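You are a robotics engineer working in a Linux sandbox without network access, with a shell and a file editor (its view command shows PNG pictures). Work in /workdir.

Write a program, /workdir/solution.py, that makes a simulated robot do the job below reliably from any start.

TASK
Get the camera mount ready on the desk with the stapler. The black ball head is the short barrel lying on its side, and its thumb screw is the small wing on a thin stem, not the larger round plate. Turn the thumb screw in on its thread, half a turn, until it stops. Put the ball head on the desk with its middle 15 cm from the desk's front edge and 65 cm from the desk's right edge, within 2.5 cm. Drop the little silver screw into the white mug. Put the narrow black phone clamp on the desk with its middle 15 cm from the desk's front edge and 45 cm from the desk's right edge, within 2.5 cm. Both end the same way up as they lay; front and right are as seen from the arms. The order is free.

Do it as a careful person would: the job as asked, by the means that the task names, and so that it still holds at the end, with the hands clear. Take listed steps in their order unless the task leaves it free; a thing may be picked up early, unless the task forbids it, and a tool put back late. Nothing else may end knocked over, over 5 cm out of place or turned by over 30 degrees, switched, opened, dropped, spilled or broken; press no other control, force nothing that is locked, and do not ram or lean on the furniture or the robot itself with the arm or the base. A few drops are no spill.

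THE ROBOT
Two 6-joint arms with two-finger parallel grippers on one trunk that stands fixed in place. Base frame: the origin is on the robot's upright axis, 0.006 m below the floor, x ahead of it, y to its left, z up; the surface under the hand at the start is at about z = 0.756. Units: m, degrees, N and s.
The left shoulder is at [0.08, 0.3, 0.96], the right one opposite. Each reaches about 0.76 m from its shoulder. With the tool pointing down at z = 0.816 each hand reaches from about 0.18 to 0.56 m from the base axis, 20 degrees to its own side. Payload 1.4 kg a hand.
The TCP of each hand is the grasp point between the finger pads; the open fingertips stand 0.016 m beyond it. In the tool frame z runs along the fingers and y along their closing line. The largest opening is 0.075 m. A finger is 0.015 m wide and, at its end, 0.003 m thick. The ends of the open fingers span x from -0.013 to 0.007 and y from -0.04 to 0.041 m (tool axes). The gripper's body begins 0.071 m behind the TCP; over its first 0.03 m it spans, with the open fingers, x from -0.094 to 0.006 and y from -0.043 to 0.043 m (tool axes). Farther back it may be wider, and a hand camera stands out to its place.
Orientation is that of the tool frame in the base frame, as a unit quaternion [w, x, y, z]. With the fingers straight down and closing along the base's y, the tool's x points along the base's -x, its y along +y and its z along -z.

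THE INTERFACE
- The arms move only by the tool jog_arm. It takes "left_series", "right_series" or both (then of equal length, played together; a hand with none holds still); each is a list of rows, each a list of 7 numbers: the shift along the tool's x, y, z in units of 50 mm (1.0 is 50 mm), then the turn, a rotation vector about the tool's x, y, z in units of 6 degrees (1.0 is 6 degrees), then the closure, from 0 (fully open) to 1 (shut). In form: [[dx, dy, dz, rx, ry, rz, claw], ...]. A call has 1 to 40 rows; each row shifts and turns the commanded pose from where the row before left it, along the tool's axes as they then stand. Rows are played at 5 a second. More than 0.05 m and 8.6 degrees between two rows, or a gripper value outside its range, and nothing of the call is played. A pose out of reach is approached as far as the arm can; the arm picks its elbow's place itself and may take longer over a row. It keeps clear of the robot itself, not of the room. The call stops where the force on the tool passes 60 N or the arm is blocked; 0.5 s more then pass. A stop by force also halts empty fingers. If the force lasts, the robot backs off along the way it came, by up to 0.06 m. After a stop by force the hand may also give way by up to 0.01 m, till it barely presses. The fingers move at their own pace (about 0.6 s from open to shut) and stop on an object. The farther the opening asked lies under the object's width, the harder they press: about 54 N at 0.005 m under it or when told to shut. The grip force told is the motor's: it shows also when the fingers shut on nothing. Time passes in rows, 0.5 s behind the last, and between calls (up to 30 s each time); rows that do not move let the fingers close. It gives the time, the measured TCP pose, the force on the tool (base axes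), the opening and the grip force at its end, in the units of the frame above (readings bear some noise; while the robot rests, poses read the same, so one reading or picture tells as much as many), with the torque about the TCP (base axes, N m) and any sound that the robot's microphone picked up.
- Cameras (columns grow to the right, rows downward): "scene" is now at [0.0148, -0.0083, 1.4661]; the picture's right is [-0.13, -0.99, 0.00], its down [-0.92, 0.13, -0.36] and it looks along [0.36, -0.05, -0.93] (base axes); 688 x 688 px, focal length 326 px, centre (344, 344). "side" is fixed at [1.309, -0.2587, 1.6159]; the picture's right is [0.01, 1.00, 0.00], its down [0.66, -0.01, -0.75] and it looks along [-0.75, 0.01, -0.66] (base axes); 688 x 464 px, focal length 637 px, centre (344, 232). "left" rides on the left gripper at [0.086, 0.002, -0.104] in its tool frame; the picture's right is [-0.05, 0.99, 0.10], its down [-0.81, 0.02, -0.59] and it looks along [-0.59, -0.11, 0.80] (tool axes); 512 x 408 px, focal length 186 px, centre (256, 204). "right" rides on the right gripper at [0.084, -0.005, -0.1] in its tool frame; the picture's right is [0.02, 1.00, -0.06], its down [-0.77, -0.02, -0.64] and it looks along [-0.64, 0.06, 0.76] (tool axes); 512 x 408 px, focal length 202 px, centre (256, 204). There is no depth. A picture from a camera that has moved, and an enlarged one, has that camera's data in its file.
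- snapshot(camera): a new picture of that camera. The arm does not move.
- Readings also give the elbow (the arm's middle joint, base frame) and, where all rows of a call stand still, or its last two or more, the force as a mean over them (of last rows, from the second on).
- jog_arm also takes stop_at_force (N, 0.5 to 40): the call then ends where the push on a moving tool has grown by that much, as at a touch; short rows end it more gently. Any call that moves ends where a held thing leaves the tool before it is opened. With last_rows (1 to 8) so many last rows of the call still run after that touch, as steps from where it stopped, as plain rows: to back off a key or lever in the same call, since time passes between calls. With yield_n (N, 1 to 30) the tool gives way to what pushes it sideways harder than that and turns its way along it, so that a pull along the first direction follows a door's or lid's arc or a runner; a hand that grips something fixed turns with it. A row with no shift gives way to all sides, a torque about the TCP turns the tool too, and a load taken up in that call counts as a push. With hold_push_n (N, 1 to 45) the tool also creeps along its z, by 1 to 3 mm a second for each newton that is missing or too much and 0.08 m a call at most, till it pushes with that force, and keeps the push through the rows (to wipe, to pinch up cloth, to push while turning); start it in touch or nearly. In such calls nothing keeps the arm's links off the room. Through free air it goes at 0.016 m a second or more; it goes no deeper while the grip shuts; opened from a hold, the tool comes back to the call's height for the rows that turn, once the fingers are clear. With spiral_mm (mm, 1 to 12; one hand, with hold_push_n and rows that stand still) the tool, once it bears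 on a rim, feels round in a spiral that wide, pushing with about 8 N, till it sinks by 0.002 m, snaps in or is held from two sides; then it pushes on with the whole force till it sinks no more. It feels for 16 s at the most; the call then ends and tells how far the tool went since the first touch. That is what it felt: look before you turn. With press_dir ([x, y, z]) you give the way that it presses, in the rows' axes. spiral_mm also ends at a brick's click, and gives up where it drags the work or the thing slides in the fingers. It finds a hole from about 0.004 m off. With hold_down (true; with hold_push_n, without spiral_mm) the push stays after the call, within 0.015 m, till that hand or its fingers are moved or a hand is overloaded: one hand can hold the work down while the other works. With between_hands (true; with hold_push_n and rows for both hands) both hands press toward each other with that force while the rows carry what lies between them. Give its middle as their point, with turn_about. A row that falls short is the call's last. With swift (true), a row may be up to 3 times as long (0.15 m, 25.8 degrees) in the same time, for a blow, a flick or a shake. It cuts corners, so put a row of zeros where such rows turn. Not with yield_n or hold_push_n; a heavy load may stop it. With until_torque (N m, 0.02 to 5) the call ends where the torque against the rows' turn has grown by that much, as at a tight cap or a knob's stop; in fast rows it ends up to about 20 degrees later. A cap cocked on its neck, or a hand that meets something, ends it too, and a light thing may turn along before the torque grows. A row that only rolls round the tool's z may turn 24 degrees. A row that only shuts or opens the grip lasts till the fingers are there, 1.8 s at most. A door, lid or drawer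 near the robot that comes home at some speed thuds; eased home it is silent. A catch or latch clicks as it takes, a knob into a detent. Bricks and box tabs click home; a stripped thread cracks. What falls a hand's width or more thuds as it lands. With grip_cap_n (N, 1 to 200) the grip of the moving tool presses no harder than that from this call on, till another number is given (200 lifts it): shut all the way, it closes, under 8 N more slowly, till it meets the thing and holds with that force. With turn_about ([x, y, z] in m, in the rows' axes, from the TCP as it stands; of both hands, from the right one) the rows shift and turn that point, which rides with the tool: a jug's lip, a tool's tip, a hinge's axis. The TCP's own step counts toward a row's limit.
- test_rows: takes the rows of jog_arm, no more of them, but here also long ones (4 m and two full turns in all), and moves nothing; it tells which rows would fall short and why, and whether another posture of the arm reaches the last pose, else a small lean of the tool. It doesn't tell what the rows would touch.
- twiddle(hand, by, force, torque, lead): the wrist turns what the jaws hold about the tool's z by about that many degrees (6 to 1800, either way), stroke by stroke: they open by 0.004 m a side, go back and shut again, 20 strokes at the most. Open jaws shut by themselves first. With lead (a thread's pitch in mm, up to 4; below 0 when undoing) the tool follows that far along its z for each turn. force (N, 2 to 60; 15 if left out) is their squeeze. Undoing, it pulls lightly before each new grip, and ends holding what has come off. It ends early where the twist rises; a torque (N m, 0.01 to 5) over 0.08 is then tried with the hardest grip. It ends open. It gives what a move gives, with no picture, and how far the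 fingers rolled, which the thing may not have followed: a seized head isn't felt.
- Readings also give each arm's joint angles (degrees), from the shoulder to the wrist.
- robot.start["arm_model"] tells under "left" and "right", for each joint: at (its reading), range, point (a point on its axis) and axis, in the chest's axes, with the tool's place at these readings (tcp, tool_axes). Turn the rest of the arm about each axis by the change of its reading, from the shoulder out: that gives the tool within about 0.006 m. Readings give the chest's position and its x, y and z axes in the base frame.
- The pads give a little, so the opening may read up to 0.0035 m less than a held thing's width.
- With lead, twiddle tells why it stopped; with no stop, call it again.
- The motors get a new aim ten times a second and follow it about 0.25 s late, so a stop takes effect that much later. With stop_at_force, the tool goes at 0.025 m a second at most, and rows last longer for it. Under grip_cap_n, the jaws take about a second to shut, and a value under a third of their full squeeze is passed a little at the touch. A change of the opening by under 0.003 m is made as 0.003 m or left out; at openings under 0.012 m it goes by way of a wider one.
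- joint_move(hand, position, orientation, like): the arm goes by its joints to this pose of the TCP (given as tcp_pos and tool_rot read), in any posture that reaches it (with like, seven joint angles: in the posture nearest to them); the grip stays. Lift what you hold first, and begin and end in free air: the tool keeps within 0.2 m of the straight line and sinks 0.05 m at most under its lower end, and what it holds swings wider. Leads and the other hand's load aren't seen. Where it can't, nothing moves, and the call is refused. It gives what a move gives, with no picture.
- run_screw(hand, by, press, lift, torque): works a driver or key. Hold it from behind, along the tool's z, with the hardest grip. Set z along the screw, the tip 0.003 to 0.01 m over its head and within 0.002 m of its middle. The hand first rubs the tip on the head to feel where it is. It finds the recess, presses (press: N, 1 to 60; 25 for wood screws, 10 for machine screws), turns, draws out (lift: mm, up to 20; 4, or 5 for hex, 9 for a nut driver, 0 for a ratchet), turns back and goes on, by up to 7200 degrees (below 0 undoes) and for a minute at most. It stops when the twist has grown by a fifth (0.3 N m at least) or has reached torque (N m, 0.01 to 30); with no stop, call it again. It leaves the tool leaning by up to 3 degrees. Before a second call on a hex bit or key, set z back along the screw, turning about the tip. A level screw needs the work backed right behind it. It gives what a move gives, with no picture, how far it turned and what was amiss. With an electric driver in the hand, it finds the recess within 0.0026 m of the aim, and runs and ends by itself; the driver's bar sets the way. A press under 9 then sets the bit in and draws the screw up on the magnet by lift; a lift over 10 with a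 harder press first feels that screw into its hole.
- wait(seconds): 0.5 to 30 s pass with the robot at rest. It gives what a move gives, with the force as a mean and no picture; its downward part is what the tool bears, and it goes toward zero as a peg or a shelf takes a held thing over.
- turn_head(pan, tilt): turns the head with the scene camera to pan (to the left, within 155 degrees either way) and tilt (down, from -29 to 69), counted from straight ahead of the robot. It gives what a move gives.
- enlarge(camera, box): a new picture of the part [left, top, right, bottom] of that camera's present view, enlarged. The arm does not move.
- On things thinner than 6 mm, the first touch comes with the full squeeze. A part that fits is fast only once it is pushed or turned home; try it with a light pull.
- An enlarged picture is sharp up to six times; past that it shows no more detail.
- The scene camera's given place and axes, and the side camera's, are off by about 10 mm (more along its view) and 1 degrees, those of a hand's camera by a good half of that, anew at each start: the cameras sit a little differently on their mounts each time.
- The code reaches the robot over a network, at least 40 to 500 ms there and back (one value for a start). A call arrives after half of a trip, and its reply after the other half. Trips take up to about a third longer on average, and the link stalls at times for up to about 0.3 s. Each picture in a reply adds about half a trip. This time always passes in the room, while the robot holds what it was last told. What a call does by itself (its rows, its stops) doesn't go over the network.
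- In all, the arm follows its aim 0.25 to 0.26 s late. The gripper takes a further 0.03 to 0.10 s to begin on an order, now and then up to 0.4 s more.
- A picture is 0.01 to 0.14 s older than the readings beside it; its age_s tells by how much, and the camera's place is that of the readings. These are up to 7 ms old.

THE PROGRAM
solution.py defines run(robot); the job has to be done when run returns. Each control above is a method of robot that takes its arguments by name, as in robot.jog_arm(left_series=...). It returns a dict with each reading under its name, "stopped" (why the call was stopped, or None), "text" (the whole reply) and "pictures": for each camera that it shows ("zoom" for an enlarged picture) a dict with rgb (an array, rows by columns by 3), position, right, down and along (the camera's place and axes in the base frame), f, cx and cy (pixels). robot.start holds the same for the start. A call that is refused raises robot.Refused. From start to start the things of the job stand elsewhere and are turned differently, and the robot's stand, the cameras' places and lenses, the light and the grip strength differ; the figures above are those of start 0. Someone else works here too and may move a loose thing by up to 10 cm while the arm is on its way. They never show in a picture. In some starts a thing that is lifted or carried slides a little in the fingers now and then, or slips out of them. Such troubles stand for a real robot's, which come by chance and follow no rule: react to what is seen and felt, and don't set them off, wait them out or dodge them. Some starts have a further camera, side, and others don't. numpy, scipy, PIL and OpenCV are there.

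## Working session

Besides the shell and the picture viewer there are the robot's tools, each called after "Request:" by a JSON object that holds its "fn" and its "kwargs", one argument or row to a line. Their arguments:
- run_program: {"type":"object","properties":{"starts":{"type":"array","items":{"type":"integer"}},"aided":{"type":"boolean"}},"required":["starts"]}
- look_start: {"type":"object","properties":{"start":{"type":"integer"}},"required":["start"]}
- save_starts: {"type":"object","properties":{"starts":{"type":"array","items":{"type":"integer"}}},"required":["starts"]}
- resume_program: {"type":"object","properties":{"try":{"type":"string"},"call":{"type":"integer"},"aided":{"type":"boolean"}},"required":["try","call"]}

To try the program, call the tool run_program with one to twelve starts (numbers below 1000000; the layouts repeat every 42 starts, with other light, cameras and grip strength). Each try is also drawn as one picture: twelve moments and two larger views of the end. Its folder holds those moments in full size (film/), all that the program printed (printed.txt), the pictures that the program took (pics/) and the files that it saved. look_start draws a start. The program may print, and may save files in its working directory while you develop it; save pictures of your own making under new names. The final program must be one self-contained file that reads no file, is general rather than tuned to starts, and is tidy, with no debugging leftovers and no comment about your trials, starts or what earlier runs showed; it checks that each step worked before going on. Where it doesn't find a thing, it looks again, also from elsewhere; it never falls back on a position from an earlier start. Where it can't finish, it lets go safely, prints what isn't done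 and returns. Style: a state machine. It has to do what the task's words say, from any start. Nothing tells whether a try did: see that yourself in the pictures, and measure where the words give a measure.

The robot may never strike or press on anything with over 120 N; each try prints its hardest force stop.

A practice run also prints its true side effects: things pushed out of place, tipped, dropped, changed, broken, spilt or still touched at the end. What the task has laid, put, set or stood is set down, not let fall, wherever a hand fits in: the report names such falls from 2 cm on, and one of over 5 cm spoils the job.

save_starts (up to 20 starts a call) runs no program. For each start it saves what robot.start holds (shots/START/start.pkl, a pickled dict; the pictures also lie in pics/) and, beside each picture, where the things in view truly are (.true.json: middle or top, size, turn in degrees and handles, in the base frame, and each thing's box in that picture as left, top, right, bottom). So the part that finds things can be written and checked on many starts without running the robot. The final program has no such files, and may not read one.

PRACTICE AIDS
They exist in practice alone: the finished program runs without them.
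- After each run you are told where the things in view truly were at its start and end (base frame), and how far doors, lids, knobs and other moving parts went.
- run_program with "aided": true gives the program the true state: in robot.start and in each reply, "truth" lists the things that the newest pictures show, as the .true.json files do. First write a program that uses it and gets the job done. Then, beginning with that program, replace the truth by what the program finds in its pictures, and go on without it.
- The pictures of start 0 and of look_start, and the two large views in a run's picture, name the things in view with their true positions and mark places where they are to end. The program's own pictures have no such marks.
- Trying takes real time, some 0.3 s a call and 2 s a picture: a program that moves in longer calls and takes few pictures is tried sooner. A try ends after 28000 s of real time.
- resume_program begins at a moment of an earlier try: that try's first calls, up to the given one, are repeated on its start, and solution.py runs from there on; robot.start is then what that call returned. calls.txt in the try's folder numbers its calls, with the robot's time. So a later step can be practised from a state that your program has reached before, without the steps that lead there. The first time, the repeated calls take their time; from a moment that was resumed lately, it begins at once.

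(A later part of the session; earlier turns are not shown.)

View /tmp/m.png

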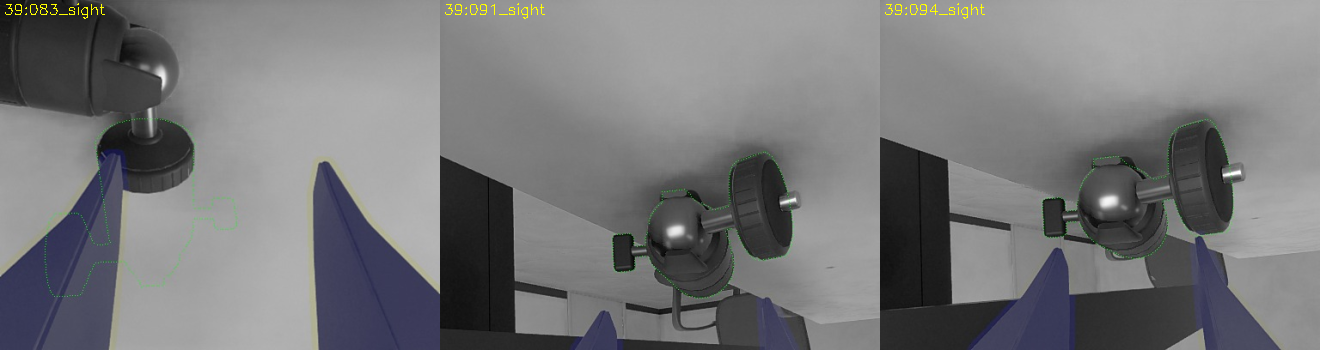

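```bash
cd /workdir && ls && wc -l src/*.py && cat src/70_planning.py
```

```text
__pycache__
build.sh
dev
pics
runs
shots
solution.py
src
start0
   12 src/00_head.py
  104 src/10_geometry.py
   93 src/20_shapes.py
  197 src/30_pictures.py
  114 src/40_kinematics.py
  254 src/50_finding.py
  319 src/60_robot.py
  304 src/70_planning.py
  412 src/80_job.py
 1809 total
# --------------------------------------------------------------------------- what is known, and planning in it

GOALS = {"ball head": (0.15, 0.65), "clamp": (0.15, 0.45)}  # from the desk's front edge and from its right edge
HOVER = 0.045  # how far above a grasp the hand stops to look
CARRY = 0.024  # how far above the desk things are carried
AMPLE = 0.025  # more room than this makes no plan better

# T and seat are the tool's pose in the thing's frame, before and after the fingers have turned the thing square.
Grasp = namedtuple("Grasp", "T seat opening width cost")
Pick = namedtuple("Pick", "arm grasp way_out margin")


def pinch_pose(point, depth, turn, tilt):
    """The tool pose that has a point in the middle of the finger blades, which reach this deep below it."""
    corners = np.array([[0.006, -0.056], [0.006, 0.015], [0.005, TIP], [-0.0064, TIP], [-0.0274, -0.0116]])
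    edge = np.vstack([np.linspace(a, b, 150) for a, b in zip(corners, corners[1:])])
    edge = np.insert(edge, 1, 0, axis=1) @ tool_rotation(0, tilt).T
    level = edge[:, 2].min() + depth
    across = edge[np.abs(edge[:, 2] - level) < 0.0004, 0]
    return pose(point - rot("z", turn) @ [(across.min() + across.max()) / 2, 0, level], tool_rotation(turn, tilt))


def grasps_of(thing):
    """The ways to take a thing from the desk, from pinches given as (point, depth, turn, opening, width, cost, skew)."""
    if thing.name == "ball head":
        pinches = [((-0.021, 0, 0), 0.011, 0, 0.056, 0.0348, 0, 20), ((-0.024, 0, 0), 0.011, 180, 0.056, 0.0348, 4, 20)]
    elif thing.name == "clamp":
        pinches = [((x, 0, 0.015), 0.011, turn, 0.056, 0.0336, 0, 20) for x in (-0.029, 0.029) for turn in (0, 180)]
        pinches += [((0, 0, 0.006), 0.0055, turn, 0.056, 0.0336, 3, 10) for turn in (0, 180)]
        pinches += [((x, y, 0.021), 0.008, turn, 0.032, 0.009, cost, 40) for x in (-0.0325, 0.0325) for turn in (90, 270)
                    for y, cost in ((-0.014, 9), (-0.007, 3), (0.007, 3), (0.014, 9))]
    elif thing.name == "mug":
        pinches = [(rot("z", around) @ (MUG_RADIUS - 0.003, 0, MUG_HEIGHT - 0.008), 0.012, around + side, 0.03, 0.006, 0, 0)
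                   for around in range(45, 316, 15) for side in (-90, 90)]
    else:
        pinches = [((-0.001, 0, 0), 0.0047, turn, 0.034, 0.012, abs(wrap(turn - 90, 180)) / 45, 0)
                   for turn in range(0, 360, 15)]
    grasps, best_tilt = [], 2 if thing.name == "screw" else 17
    for point, depth, turn, opening, width, cost, play in pinches:
        point = np.array(point) * thing.scale
        for tilt in (*range(-23, 38, 5), *range(40, 55, 2)):
            seat = pinch_pose(point, depth, turn, tilt)
            grasps += [Grasp(pose(point, rot("z", skew)) @ pose(-point) @ seat, seat, opening + abs(skew) / 2500,
                             width * thing.scale, (cost + abs(skew) / 2.5 + abs(tilt - best_tilt) / 10) / 1000)
                       for skew in range(-play, play + 1, 10)]
    return grasps


def spheres_of(thing):
    """Spheres that cover a thing, in its own frame."""
    corners = np.vstack([part[::max(1, len(part) // 10)] for part in thing.shape])
    return np.c_[corners, np.full(len(corners), 0.001)]


class World:
    """The desk and the things on it, as last seen."""

    def __init__(self):
        self.desk, self.floor = None, SHOULDER_PLATE[0, 2]
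        self.things, self.goals, self.clutter = {}, {}, []
        self.random = np.random.default_rng(0)

    def distance(self, name, goal):
        """How far a thing lies from the goal of a thing."""
        return np.linalg.norm((self.things[name].at - self.goals[goal])[:2]) if name in self.things else math.inf

    def blocks(self, *without):
        """Everything to keep clear of, but for the things named."""
        blocks = [Block.around(SHOULDER_PLATE), Block((0, 0), 0, (0, 0), 2.0, 0.05)] + self.clutter
        blocks += [Block(shoulder, 0, (0, 0), 1.15, 0.065) for shoulder in SHOULDERS]
        if self.desk:
            divider = box((self.desk.depth - 0.005, 2.0), (0.1, self.desk.width - 0.1), (0.25,))
            blocks.append(Block.around(apply(self.desk.frame, divider)))
        return blocks + [block for thing in self.things.values() if thing.name not in without for block in thing.blocks()]

    # looking

    def plan_of(self, view, beyond):
        """The desk top in a view, up to so far beyond its back seam, with the things that are known hidden."""
        frame, depth, width = self.desk
        plan = view.from_above(frame, (0.012, depth + beyond), (0.03, width - 0.04), 0.002)
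        return plan.hide([part for thing in self.things.values() for part in thing.parts], 2 if beyond > 0 else 5)

    def close_up(self, eye, middle, half):
        view = eye.view(cube(middle, half))
        return view.hide([part for thing in self.things.values() for part in thing.parts], 3)

    def search(self, eye, view, names):
        """Finds the things named in a view from this eye, and confirms each in an enlarged picture."""
        if "mug" in names:
            guess = spot_mug(self.plan_of(view, 0.11), self.floor)
            self.accept([recognise_mug(self.close_up(eye, guess.at + 0.07 * UP, 0.07), guess)], 0.6)
        matches = []
        for name in (name for name in GOALS if name in names):
            spots = spot_dark(self.plan_of(view, 0.03), name, self.floor, 3)
            matches += until_sure((recognise_dark(self.close_up(eye, at, 0.06), name, at) for at in spots), 0.64)
            self.accept(matches, 0.64)
        self.accept(matches, 0.5)
        if "screw" in names:
            spots = spot_specks(self.plan_of(view, -0.04), self.floor, 5)  # short of the divider's own screws
            self.accept(until_sure((recognise_screw(self.close_up(eye, at, 0.02), at) for at in spots), 0.5), 0.4)

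    def accept(self, matches, least):
        """Notes the things of the matches (thing, quality) that are good enough; the better one wins a place."""
        for thing, quality in sorted(matches, key=lambda match: -match[1]):
            taken = any(np.linalg.norm(known.at - thing.at) < 0.04 for known in self.things.values()
                        if "screw" not in (known.name, thing.name))
            if quality > least and not taken:
                self.things.setdefault(thing.name, thing)

    def note_clutter(self, view):
        self.clutter = find_clutter(self.plan_of(view, -0.008), self.floor)

    def blind_spots(self, eye):
        """Points of the desk that an eye may miss: behind tall things, then all along the front and the middle."""
        tall = [*(self.things["mug"].blocks()[:1] if "mug" in self.things else ()), *self.clutter]
        spots = [np.r_[block.centre + 0.09 * unit(block.centre - eye[:2]), self.floor] for block in tall[:4]]
        return spots + list(apply(self.desk.frame, box((0.05, 0.28), np.arange(0.12, self.desk.width, 0.24), (0,))))

    def vantage(self, arm, point):
        """The best pose for an arm's camera to look at a point from: (merit, pose)."""
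        swing, reach = arm.linkage.polar(pose(point, DOWN))[:2]
        poses = arm.linkage.from_polar([
            (swing + aside, reach - short, self.floor + height, turn, tilt, 0) for aside in (-15, 0, 15)
            for short in (-0.08, 0, 0.06, 0.15) for height in (0.1, 0.17, 0.24) for turn in (-60, -30, 0, 30, 60)
            for tilt in (-15, 0, 15, 30, 45)])
        cameras, rooms = poses @ arm.camera, self.margins(arm, poses, FULL_OPENING, self.blocks())
        toward = point - cameras[:, :3, 3]
        in_view = np.sum(unit(toward) * (poses[:, :3, :3] @ (-0.24, 0, 0.97)), 1)
        merit = in_view + 10 * np.minimum(self.sight_room(cameras, point, self.blocks()), 0.02)
        merit = (merit - np.linalg.norm(toward, axis=1)) * (rooms > 0.02)
        return merit.max(), poses[merit.argmax()]

    # clearance

    def margins(self, arm, poses, opening, blocks, tips_down=False, close=()):
        """For each tool pose, the least room to the arm's limits, the desk, the blocks and those it has to come close to."""
        margin = arm.slack(poses)
        able = margin > -0.005
        if able.any():
            blade, body = (carried(poses[able], spheres) for spheres in hand_spheres(opening, arm.camera))
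            rooms = [margin[able], room_around(blade, blocks, -1.0 if tips_down else self.floor),
                     room_around(body, [*blocks, *close], self.floor - 0.005), 3 * room_around(blade, close)]
            margin[able] = np.minimum.reduce(rooms)
        return margin

    def access(self, arm, poses, opening, blocks, close=(), rise=HOVER):
        """The room at tool poses on the desk and on the better way out of each: straight up, or back along the fingers."""
        back = -poses[:, :3, 2] / np.maximum(-poses[:, 2, 2:3], 0.7)
        back[:, 2] = 1
        ways = rise * np.array([np.broadcast_to(UP, back.shape), back])
        rooms = np.array([np.minimum(*(self.margins(arm, shifted(poses, share * way), opening, blocks, True, close)
                                       for share in (0.4, 1.0))) for way in ways])
        best, rows = np.minimum(rooms, AMPLE).argmax(0), np.arange(len(poses))
        return np.minimum(rooms[best, rows], self.margins(arm, poses, opening, blocks, True, close)), ways[best, rows]

    @staticmethod
    def sight_room(cameras, point, blocks):
        """For each camera pose, how far its line of sight to a point passes from the blocks."""
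        points = point + np.linspace(0.1, 0.9, 12)[:, None, None] * (cameras[:, :3, 3] - point)
        return np.min([block.distance(points).min(0) for block in blocks], 0)

    def route(self, arm, goal, blocks, load=None):
        """Polar knots of a clear way to a pose: high for an empty hand, low and level with a load (spheres)."""
        ends = np.array([arm.linkage.polar(arm.pose), arm.linkage.polar(goal)])
        spread = np.array([15, 0.07, 0.04, 25, 10 if load is None else 0, 0])
        share = np.linspace(0, 1, 11)[:, None]
        cruise, random = self.floor + 0.16, self.random

        def judge(knots):
            polar = (knots[:, :-1, None] + share * np.diff(knots, axis=1)[:, :, None]).reshape(len(knots), -1, 6)
            poses = arm.linkage.from_polar(polar)
            room = self.margins(arm, poses, max(arm.width, arm.opening), blocks, load is not None)
            if load is not None:
                spheres = carried(poses, load)
                room = np.minimum(room, np.minimum(room_around(spheres, blocks), 2.5 * room_around(spheres, [], self.floor)))
            room, places = room.reshape(len(knots), -1), poses[:, :3, 3].reshape(len(knots), -1, 3)
            from_ends = np.linalg.norm(places[:, :, None] - places[:, None, [0, -1]], axis=-1)
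            wanted = np.minimum((room[:, None, [0, -1]] + 0.25 * from_ends).min(2), 0.035)
            steps = np.linalg.norm(np.diff(places, axis=1), axis=-1)
            level = np.linalg.norm(np.diff(places[..., :2], axis=1), axis=-1)
            off_height = cruise - places[:, 1:, 2] if load is None else places[:, 1:, 2] - ends[:, 2].min()
            cost = (steps + 30 * level * off_height.clip(0)).sum(1) + np.abs(np.diff(knots[..., 3:], axis=1)).sum((1, 2)) / 800
            lack = (wanted - room).clip(0)
            return cost + 60 * lack.max(1) + 60 * lack.mean(1), (room - np.minimum(wanted - 0.006, 0.008)).min(1)

        best = ends[[0, 0, 0, 1, 1]]
        best[2] = ends.mean(0)
        options = np.array([best] * 12)
        options[:, 1:4, 2] = np.maximum(best[1:4, 2], np.tile([0, cruise, cruise + 0.05], 4)[:, None])
        options[:, 1:4, 1] = np.minimum(best[1:4, 1], np.repeat([1, 0.52, 0.44, 0.36], 3)[:, None])
        for scale in np.geomspace(1.3, 0.1, 14):
            cost, spare = judge(options)
            best, clear = options[cost.argmin()], spare[cost.argmin()] >= 0
            options = np.array([best] * 40)
            options[1:, 1:4] += scale * spread * random.normal(size=(39, 3, 6)) * (random.random((39, 3, 6)) < 0.3)
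        if not clear:
            raise Trouble(f"there is no clear way for the {arm.name} hand")
        return best

    # choosing

    def picks(self, thing, arms, grasps, *without):
        """The best ways for these arms to take a thing, were the things named not there."""
        blocks = self.blocks(thing.name, *without)
        poses = thing.pose @ np.array([grasp.T for grasp in grasps])
        openings = np.array([grasp.opening for grasp in grasps])
        close = thing.blocks()[3:] if thing.name == "ball head" else ()
        found = []
        for arm in arms:
            own = []
            for opening in np.unique(openings):
                chosen = np.flatnonzero(openings == opening)
                rooms, ways = self.access(arm, poses[chosen], opening, blocks, close)
                for at in (poses[chosen], shifted(poses[chosen], ways)):
                    rooms = np.minimum(rooms, 3 * self.sight_room(at @ arm.camera, thing.at, blocks))
                own += [Pick(arm, grasps[k], way, room) for k, way, room in zip(chosen, ways, rooms) if room > 0.002]
            found += sorted(own, key=lambda pick: pick.grasp.cost - min(pick.margin, AMPLE))[:40]
        return found

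    def free_spots(self, *without):
        """Points of the desk between the arms, the roomiest first."""
        spots = box(np.arange(0.36, 0.49, 0.04), np.arange(-0.2, 0.17, 0.06), (self.floor,))
        room = np.min([block.beside(spots) for block in self.blocks(*without)], 0)
        room = np.minimum(room, 1.5 * apply(inverse(self.desk.frame), spots)[:, 0])
        return spots[np.argsort(0.2 * np.linalg.norm(spots[:, :2] - (0.38, -0.05), axis=1) - room.clip(0, 0.19))]

    def spots_aside(self, thing, arm):
        """Points near the mug where it would be off the goals and out of an arm's way to a thing."""
        mug = self.things["mug"]
        spots = lathe(2, mug.at, [(0, radius) for radius in (0.08, 0.11, 0.14, 0.17, 0.2)], 18)
        keep_free = [Block.around(np.vstack([cube(thing.at, 0.04), cube(arm.linkage.base, 0.04)]))]
        keep_free += [Block(self.goals[name], 0, (0, 0), self.floor, 0.04) for name in GOALS]
        room = np.min([block.beside(spots) for block in self.blocks("mug") + keep_free], 0)
        room = np.minimum(room, apply(inverse(self.desk.frame), spots)[:, :2].min(1))
        return spots[np.argsort(0.1 * np.linalg.norm(spots - mug.at, axis=1) - np.minimum(room, 0.11))[:5]]

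    def placing(self, arm, thing, grasp, spots):
        """The best of the spots to set a held thing down on, and how turned: (merit, the thing there, the way out)."""
        turns = [thing.turn] if thing.name == "mug" else range(0, 360, 15)
        options = [(spot, turn) for spot in spots for turn in turns]
        frames = np.array([pose((*spot[:2], thing.at[2]), rot("z", turn)) for spot, turn in options])
        blocks = self.blocks(thing.name)
        rooms, ways = self.access(arm, frames @ grasp.seat, grasp.opening, blocks)
        rooms = np.minimum(rooms, room_around(carried(frames, spheres_of(thing)), blocks))
        if thing.name == "ball head":
            ahead, shoulder = frames[:, :2, 0], arm.rig.right.linkage.base
        else:
            ahead, shoulder = -unit((frames @ grasp.seat)[:, :2, 0]), arm.linkage.base
        in_line = np.sum(ahead * unit(frames[:, :2, 3] - shoulder[:2]), 1)
        merit = np.minimum(rooms - 0.008, AMPLE) + 0.003 * (in_line - 1)
        k = merit.argmax()
        return merit[k], thing.put(*options[k]), ways[k]

    def transfer(self, thing, arms, wanted):
        """A pick and a spot for moving a thing to a wanted spot or, failing that, to where it is easier to take."""
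        picks, options = self.picks(thing, arms, grasps_of(thing)), []
        for spots, detour in ((wanted, 0.0), (self.free_spots(thing.name)[:2], 0.012)):
            for pick in picks if len(spots) else ():
                merit, there, _ = self.placing(pick.arm, thing, pick.grasp, spots)
                if merit > 0:
                    options.append((merit / 2 + min(pick.margin, AMPLE) - pick.grasp.cost - detour, pick, there.at))
        if not options:
            raise Trouble(f"the {thing.name} cannot be reached")
        return max(options, key=lambda option: option[0])[1:]

    def drop(self, arm):
        """The best pose for letting the screw go into the mug: (merit, pose, the way out)."""
        mug = self.things["mug"]
        top, out = self.floor + MUG_HEIGHT * mug.scale, unit((mug.at - arm.linkage.base) * [1, 1, 0])
        wall = [Block(at, 0, (0, 0), top, 0.003) for at in lathe(2, mug.at, [(0, MUG_RADIUS * mug.scale - 0.002)], 20)]
        options = [(depth, ahead, turn, tilt) for depth in (0.028, 0.016, 0.004) for ahead in (0, 0.006)
                   for turn in range(-90, 91, 30) for tilt in range(8, 70, 5)]
        poses = np.array([pinch_pose(np.r_[mug.at[:2], top - depth] + ahead * out, 0.0045, heading(out) + turn, tilt)
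                          for depth, ahead, turn, tilt in options])
        rooms, ways = self.access(arm, poses, 0.02, self.blocks("mug", "screw"), wall, 0.07)
        depth, _, turn, tilt = np.array(options).T
        merit = np.minimum(rooms, AMPLE) + (depth - 0.028) / 6 - np.abs(turn) / 50000 - np.abs(tilt - 18) / 30000
        k = merit.argmax()
        return merit[k], poses[k], ways[k]

    def presentations(self, twister):
        """Poses of the ball head in the air with its thumb screw raised toward the twister, and the twister's room."""
        frames = np.array([pose(spot + 0.062 * UP, rot("z", turn) @ rot("x", roll))
                           for spot in self.free_spots("ball head")[:14] for turn in range(-60, 31, 10) for roll in (42, 52)])
        blocks = self.blocks("ball head")
        stroke = [wing_pinch(0, HOVER)] + [wing_pinch(angle) for angle in range(0, 201, 40)]
        rooms = [self.margins(twister, frames @ T, 0.03, blocks) for T in stroke]
        return frames, np.min(rooms + [room_around(carried(frames, spheres_of(self.things["ball head"])), blocks)], 0)

    def presenting(self, holder, grasp, presentations):
        """The best of the presentations for this hold on the ball head: (merit, pose of the ball head)."""
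        frames, rooms = presentations
        rooms = np.minimum(rooms, self.margins(holder, frames @ grasp.seat, grasp.width, self.blocks("ball head")))
        merit = np.minimum(rooms - 0.008, AMPLE) + rooms / 20
        return merit.max(), frames[merit.argmax()]


def wing_pinch(angle, standoff=0.0, scale=1.0):
    """The tool's pose in the ball head's frame when it pinches the wing, turned in by this angle."""
    along_screw = np.array([[0, -1, 0], [0, 0, -1], [1, 0, 0]])
    return pose(WING * scale + (0, TIP - 0.0035 + standoff, 0), along_screw @ rot("z", angle))
```

```bash
cd /workdir && cat src/80_job.py
```

```text
# --------------------------------------------------------------------------- the job

Hold = namedtuple("Hold", "arm thing grasp")
CHORES = {"screw": "the little screw is not in the mug",
          "thumb screw": "the thumb screw is not turned in to its stop",
          "ball head": "the ball head is not in its place",
          "clamp": "the phone clamp is not in its place",
          "mug": "the mug is not back where it stood"}
NEEDS = {"screw": ("mug", "screw"), "thumb screw": ("ball head",)}
LIGHT_GRIP, FULL_GRIP = 12, 200
TRIES = 6  # for each chore
WELL_PLACED = 0.008
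HALF_TURN = 180
STOP_TORQUE = 0.17  # beyond what the free thread takes


class Job:
    """The state machine. Each state is a method that does one step, checks it and returns the next state."""

    def __init__(self, robot):
        self.rig, self.world = Rig(robot), World()
        self.head = Head(self.rig)
        self.holder, self.twister = self.rig.right, self.rig.left
        self.done, self.tries = {"mug"}, Counter()
        self.ready = self.screw_released = False
        self.overview = self.chore = self.hold = self.spot = None
        self.turned = 0.0

    def run(self):
        state = self.prepare
        while state:
            try:
                state = state()
            except Trouble as trouble:
                print(f"{state.__name__}: {trouble}")
                self.tries["trouble"] += 1
                state = self.recover if self.tries["trouble"] < 25 else self.finish

    # states

    def prepare(self):
        """Clears the view, finds the desk, feels its height and measures the cameras' mounts."""
        self.tries["prepare"] += 1
        if self.tries["prepare"] > 3:
            return self.finish
        for arm in self.rig.arms:
            self.park(arm)
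        self.head.calibrate((62, 67, 58)[self.tries["prepare"] - 1])
        self.locate_desk(SHOULDER_PLATE[0, 2] - 0.1)
        self.survey(("mug", "ball head", "clamp", "screw"))
        heights = []
        for arm in self.rig.arms:
            heights.append(self.feel_desk(arm))
            self.park(arm)
        if np.ptp(heights) > 0.025:
            raise Trouble("the hands disagree about the desk's height")
        for arm, height in zip(self.rig.arms, heights):
            arm.bias[2] += np.mean(heights) - height
        self.locate_desk(np.mean(heights))
        self.ready = True
        return self.choose

    def choose(self):
        """Looks at the desk with the hands clear, notes what is done and picks the next chore."""
        self.survey({"mug", "ball head", "clamp", "screw"} - (self.done & {"screw"}))
        if self.screw_released and "screw" not in self.world.things:
            self.done.add("screw")
        self.screw_released = False
        for name in self.world.goals:
            lenient = name in self.done or name == "mug" or self.tries[name] >= TRIES / 2
            self.done.discard(name)
            if self.world.distance(name, name) < WELL_PLACED * (1.5 if lenient else 1):
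                self.done.add(name)
        waiting = [chore for chore in CHORES if chore not in self.done and self.tries[chore] < TRIES]
        if "thumb screw" in waiting and "ball head" in waiting:
            waiting.remove("ball head")
        if "clamp" in waiting and self.world.distance("clamp", "ball head") < 0.1:
            waiting.insert(0, "clamp")
        if not waiting:
            return self.finish
        self.chore = min(waiting, key=lambda chore: (chore == "mug", self.tries[chore] // 3))
        self.tries[self.chore] += 1
        return self.look_around

    def look_around(self):
        """Searches with the hands' cameras for what the chore needs and the scene camera does not show."""
        for name in NEEDS.get(self.chore, [self.chore]):
            if name not in self.world.things and not self.search_by_hand(name):
                self.tries[self.chore] += 2
                raise Trouble(f"the {name} cannot be found within reach")
        return {"screw": self.take_screw, "thumb screw": self.take_ball_head}.get(self.chore, self.take_to_goal)

    def take_to_goal(self):
        thing = self.world.things[self.chore]
        return self.take_across(thing, [self.world.goals[thing.name]])

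    def take_screw(self):
        screw = self.world.things["screw"]
        drops = {arm: self.world.drop(arm)[0] for arm in self.rig.arms}
        able = [arm for arm in drops if drops[arm] > 0]
        if not able:
            raise Trouble("the mug cannot be reached")
        picks = self.world.picks(screw, able, grasps_of(screw))
        if not picks:
            return self.take_across(screw, [])
        self.take(screw, max(picks, key=lambda pick: min(pick.margin, AMPLE) + drops[pick.arm] - pick.grasp.cost))
        return self.drop_screw

    def drop_screw(self):
        """Carries the screw to the mug, makes sure of the mug and lets the screw go inside its rim."""
        arm = self.hold.arm
        merit, inside, way_out = self.world.drop(arm)
        if merit <= 0:
            raise Trouble("the mug cannot be reached")
        self.carry(shifted(inside, way_out))
        try:
            arm.sight(self.world.things["mug"])
        except Trouble:
            return self.find_mug_again
        for share in (0.6, 0.3, 0.0):
            if arm.settle(shifted(inside, share * way_out), 0.0025) > 0.008:
                arm.move(shifted(inside, way_out))
                raise Trouble("the fingers did not get into the mug")
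        arm.grip(arm.width + 0.009)
        self.hold, self.screw_released = None, True
        arm.move(shifted(inside, way_out))
        self.park(arm)
        return self.choose

    def find_mug_again(self):
        arm = self.hold.arm
        self.tries["find mug"] += 1
        arm.move(arm.pose @ pose((0, 0, -0.02)))
        self.travel(arm, arm.linkage.from_polar([30 * arm.side, 0.32, self.world.floor + 0.16, 0, 10, 0])[0])
        self.survey(("mug", "ball head", "clamp"))
        if "mug" not in self.world.things or self.tries["find mug"] > TRIES:
            raise Trouble("the mug cannot be made out")
        return self.drop_screw

    def take_ball_head(self):
        """The holder takes the ball head by the rear of its barrel, which leaves the thumb screw free."""
        world, thing = self.world, self.world.things["ball head"]
        grasps = [grasp for grasp in grasps_of(thing) if grasp.T[1, 1] > 0.98 and grasp.T[0, 2] > 0.1]
        presentations = world.presentations(self.twister)
        options = [(min(world.presenting(self.holder, pick.grasp, presentations)[0], pick.margin) - pick.grasp.cost, pick)
                   for pick in world.picks(thing, [self.holder], grasps)]
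        merit, pick = max(options, key=lambda option: option[0], default=(-1, None))
        if merit < (0.008 if self.tries["thumb screw"] < 3 else 0.0):
            return self.take_across(thing, [])
        self.take(thing, pick)
        return self.present

    def present(self):
        """Raises the thumb screw toward the other hand."""
        _, frame = self.world.presenting(self.holder, self.hold.grasp, self.world.presentations(self.twister))
        self.carry(frame @ self.hold.grasp.seat)
        self.holder.settle(frame @ self.hold.grasp.seat, 0.004)
        return self.pinch_wing

    def pinch_wing(self):
        """The twister looks at the held ball head twice on its way in, and shuts its fingers on the wing."""
        arm, thing, frame = self.twister, self.hold.thing, self.held_frame()

        def pinch(standoff):
            return frame @ wing_pinch(self.turned, standoff, thing.scale)

        arm.opening = 0.045
        self.travel(arm, pinch(HOVER))
        arm.fade()
        arm.doubt = 2 * arm.doubt  # the holder's bias counts too
        for standoff in (HOVER, 0.014):
            arm.settle(pinch(standoff), 0.003)
            view = arm.view(cube(frame[:3, 3], 0.04))
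            view.hide(self.holder.hand(), 0.004 * view.pixels_per_metre(frame[:3, 3]))
            arm.sight_outline(view, lambda swing: moved(frame, thing.swung(swing)), 1, 0.3 * np.median(view.grey),
                              swings=(0, 12, 24, 40))
        arm.grip(0.016)
        arm.settle(pinch(0.011))
        if arm.settle(pinch(0)) > 0.004 or not 0.002 < arm.pinch(FULL_GRIP) < 0.007:
            raise Trouble("the fingers did not close on the thumb screw")
        return self.turn_thumb_screw

    def turn_thumb_screw(self):
        """Rolls the wing in, in small steps near the half turn, until its stop is felt or seen to drag the barrel."""
        arm, seat = self.twister, self.hold.grasp.seat
        width, free, resisted, hard = arm.width, [0.1, 0.1], 0, False
        while not hard and resisted < (2 if self.turned > HALF_TURN + 3 else 6) and self.turned < HALF_TURN + 20:
            step = 3 if resisted else np.clip(HALF_TURN - 6 - self.turned, 3, 12)
            before = arm.reading
            arm.play(line(arm.aim, arm.aim @ pose(rotation=rot("z", step)), turn=5))
            if arm.width < 0.002:
                raise Trouble("the fingers slipped off the thumb screw")
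            self.turned += math.degrees(turn_between(before, arm.reading)[2])
            torque = -arm.read("torque") @ arm.reading[:3, 2]
            excess = torque - np.median(free[-4:])
            hard = excess > 4 * STOP_TORQUE or arm.width > width + 0.002
            resisted = resisted + 1 if excess > STOP_TORQUE else 0
            if not resisted and self.turned < HALF_TURN - 5:
                free.append(torque)
        felt = hard or (resisted and self.turned > HALF_TURN)
        self.turned = self.turned - 8 if resisted else 0.0
        self.release_wing()
        self.check_hold(firm=False)
        if not felt and math.degrees(turn_between(seat, self.hold.grasp.seat)[1]) < 5:
            raise Trouble("the thumb screw did not come to its stop")
        self.done.add("thumb screw")
        self.park(arm)
        self.spot = self.world.goals["ball head"]
        return self.set_down

    def set_down(self):
        """Carries what is held to its spot, or to a free one, lowers it till it rests and lets it go."""
        arm, thing, grasp = self.hold
        for spots in ([self.spot], self.world.free_spots(thing.name)[:6]):
            merit, there, way_out = self.world.placing(arm, thing, grasp, spots)
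            if merit > 0:
                break
        self.carry(shifted(there.pose @ grasp.seat, CARRY * UP), firm=False)
        target = there.pose @ self.hold.grasp.seat
        arm.settle(shifted(target, 0.01 * UP), 0.002, 3)
        arm.touch_down(0.03)
        target[2, 3] = arm.pose[2, 3]
        arm.settle(target, 0.003, 3)
        self.let_go(way_out)
        self.park(arm)
        return self.choose

    def recover(self):
        """Sets down what is still held, and takes the hands away for a new look."""
        self.release_wing()
        if self.hold and self.hold.arm.width < 0.002:
            self.hold = None
        for arm in self.rig.arms:
            if not self.hold or arm is not self.hold.arm:
                self.park(arm)
        if not self.hold:
            return self.choose if self.ready else self.prepare
        self.tries["set down"] += 1
        if self.tries["set down"] > 2:
            self.put_down_here()
            return self.recover
        self.spot = self.held_frame()[:3, 3]
        return self.set_down

    def finish(self):
        """Leaves the hands empty and clear, and tells what is not done."""
        try:
            self.release_wing()
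            if self.hold:
                self.put_down_here()
            for arm in self.rig.arms:
                self.park(arm)
        except Trouble as trouble:
            print(f"Not done: the hands are not clear, because {trouble}.")
        for chore, complaint in CHORES.items():
            if chore not in self.done:
                print(f"Not done: {complaint}.")

    # steps that the states share

    def locate_desk(self, height):
        world = self.world
        world.desk, world.floor = self.head.measure_desk(height), height
        world.goals = {name: apply(world.desk.frame, (*place, 0)) for name, place in GOALS.items()}

    def survey(self, names):
        self.overview, self.world.things = self.head.view(), {}
        self.world.search(self.head, self.overview, names)
        self.world.note_clutter(self.overview)

    def search_by_hand(self, name):
        """Looks for a thing at the scene camera's blind spots, and once more from close by where it shows."""
        things = self.world.things
        for spot in self.world.blind_spots(self.overview.eye):
            self.look_at(spot, name)
            if name in things:
                from_afar = things.pop(name)
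                self.look_at(from_afar.at, name)
                things.setdefault(name, from_afar)
                self.world.note_clutter(self.overview)
                return True
        return False

    def look_at(self, spot, name):
        world = self.world
        (merit, vantage), arm = max(((world.vantage(arm, spot), arm) for arm in self.rig.arms), key=lambda v: v[0][0])
        if merit < 0.6:
            return
        self.park(arm.other)
        arm.opening = FULL_OPENING
        self.travel(arm, vantage)
        for known in world.things.values():
            if known.name != "screw" and np.linalg.norm(known.at - spot) < 0.14:
                with suppress(Trouble):
                    arm.sight(known)
        world.search(arm, arm.view().only_near(spot, 0.2), [name])

    def feel_desk(self, arm):
        """Touches a bare spot of the desk with shut fingers; gives the height of their tips."""
        world = self.world
        poses = np.array([pose(spot + TIP * UP, tool_rotation(heading(spot - arm.linkage.base)))
                          for spot in world.free_spots()])
        rooms, _ = world.access(arm, poses, FULL_OPENING, world.blocks())
        self.travel(arm, shifted(poses[np.minimum(rooms, 0.04).argmax()], 0.07 * UP))
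        arm.opening = 0
        arm.touch_down(0.15, 0.012)
        height = arm.tip_height()
        arm.move(shifted(arm.pose, 0.025 * UP))
        arm.calibrate_camera()
        return height

    def held_frame(self):
        return self.hold.arm.pose @ inverse(self.hold.grasp.seat)

    def travel(self, arm, goal):
        held, parts = [], arm.other.hand()
        if self.hold:
            held = [self.hold.thing.name]
            if self.hold.arm is not arm:
                parts += moved(self.held_frame(), self.hold.thing.shape)
        arm.follow(self.world.route(arm, goal, [*self.world.blocks(*held), *map(Block.around, parts)]), 0.03)

    def park(self, arm):
        parked = arm.linkage.from_polar([88 * arm.side, 0.29, 1.0, 0, 15, 0])[0]
        if gap(arm.pose, parked)[0] > 0.04:
            self.travel(arm, parked)

    def take_across(self, thing, spots):
        """Takes a thing to carry it to one of the spots; where the mug stands in the way, it takes the mug first."""
        world = self.world
        if "mug" in world.things and thing.name != "mug":
            grasps = grasps_of(thing)
            room = max((pick.margin for pick in world.picks(thing, self.rig.arms, grasps)), default=-1)
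            free = max(world.picks(thing, self.rig.arms, grasps, "mug"), key=lambda pick: pick.margin, default=None)
            if free and room < min(0.008, free.margin - 0.004):
                world.goals.setdefault("mug", world.things["mug"].at)
                self.tries[self.chore] -= 0.5
                thing, spots = world.things["mug"], world.spots_aside(thing, free.arm)
        pick, self.spot = world.transfer(thing, self.rig.arms, spots)
        self.take(thing, pick)
        return self.set_down

    def take(self, thing, pick):
        """Goes to a thing, looks at it twice on the way down, grips it and lifts it clear of the desk."""
        arm, grasp, target = pick.arm, pick.grasp, thing.pose @ pick.grasp.T
        force = LIGHT_GRIP if thing.name == "screw" else FULL_GRIP
        self.park(arm.other)
        arm.opening = FULL_OPENING if pick.margin > 0.02 else grasp.opening
        self.travel(arm, shifted(target, pick.way_out))
        arm.sight(thing)
        arm.settle(shifted(target, 0.6 * pick.way_out), 0.002)
        if thing.name == "screw":  # too small to show its distance, so the desk is felt before the second look
            arm.opening = grasp.opening
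            arm.settle(shifted(target, 0.25 * pick.way_out), 0.002)
            arm.rest_on(thing.floor)
            arm.sight(thing)
        else:
            arm.sight(thing)
            arm.grip(grasp.opening)
            arm.settle(shifted(target, 0.4 * pick.way_out), 0.002)
        if arm.settle(target) > 0.005 or not 0.5 * grasp.width < arm.pinch(force) < (grasp.width + grasp.opening) / 2:
            arm.grip(grasp.opening)
            arm.move(shifted(target, pick.way_out))
            raise Trouble(f"the fingers did not close on the {thing.name}")
        self.hold = Hold(arm, thing, grasp._replace(width=arm.width))
        self.tries["set down"] = 0
        arm.settle(shifted(arm.pose, pick.way_out * CARRY / HOVER), 0.004, 2)
        self.check_hold()

    def check_hold(self, firm=True):
        """Feels that the thing is still in the fingers, and looks at how it sits there."""
        arm, thing, grasp = self.hold
        if arm.width < 0.002:
            raise Trouble(f"the {thing.name} slipped out of the fingers")
        if thing.name not in GOALS:
            return
        seat, quality = arm.find_seat(thing.shape, grasp)
        if quality > 0.55:
            self.hold = Hold(arm, thing, grasp._replace(T=seat, seat=seat))
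        if firm and (quality < 0.4 or min(gap(T, seat)[0] for T in (grasp.T, grasp.seat)) > 0.008):
            raise Trouble(f"the {thing.name} does not sit well in the fingers")

    def carry(self, goal, firm=True):
        arm, thing, grasp = self.hold
        load = spheres_of(thing)
        load[:, :3] = apply(inverse(grasp.seat), load[:, :3])
        arm.follow(self.world.route(arm, goal, self.world.blocks(thing.name), load), 0.018)
        self.check_hold(firm)

    def release_wing(self):
        """Opens the twister and draws it back, if it is at the thumb screw."""
        arm = self.twister
        if gap(arm.pose, self.holder.pose)[0] < 0.07:
            arm.play([arm.reading])
            arm.grip(arm.opening or arm.width + 0.01)
            arm.move(arm.pose @ pose((0, 0, -HOVER)))

    def put_down_here(self):
        arm = self.hold.arm
        arm.touch_down(arm.pose[2, 3] - self.world.floor + 0.01)
        self.let_go(HOVER * UP)

    def let_go(self, way_out):
        (arm, thing, _), frame = self.hold, self.held_frame()
        self.world.things[thing.name] = thing.put(frame[:3, 3], heading(frame[:3, 0]))
        arm.grip(arm.width + 0.018)
        self.hold = None
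        arm.settle(shifted(arm.pose, way_out), 0.01, 1)


def run(robot):
    Job(robot).run()
```

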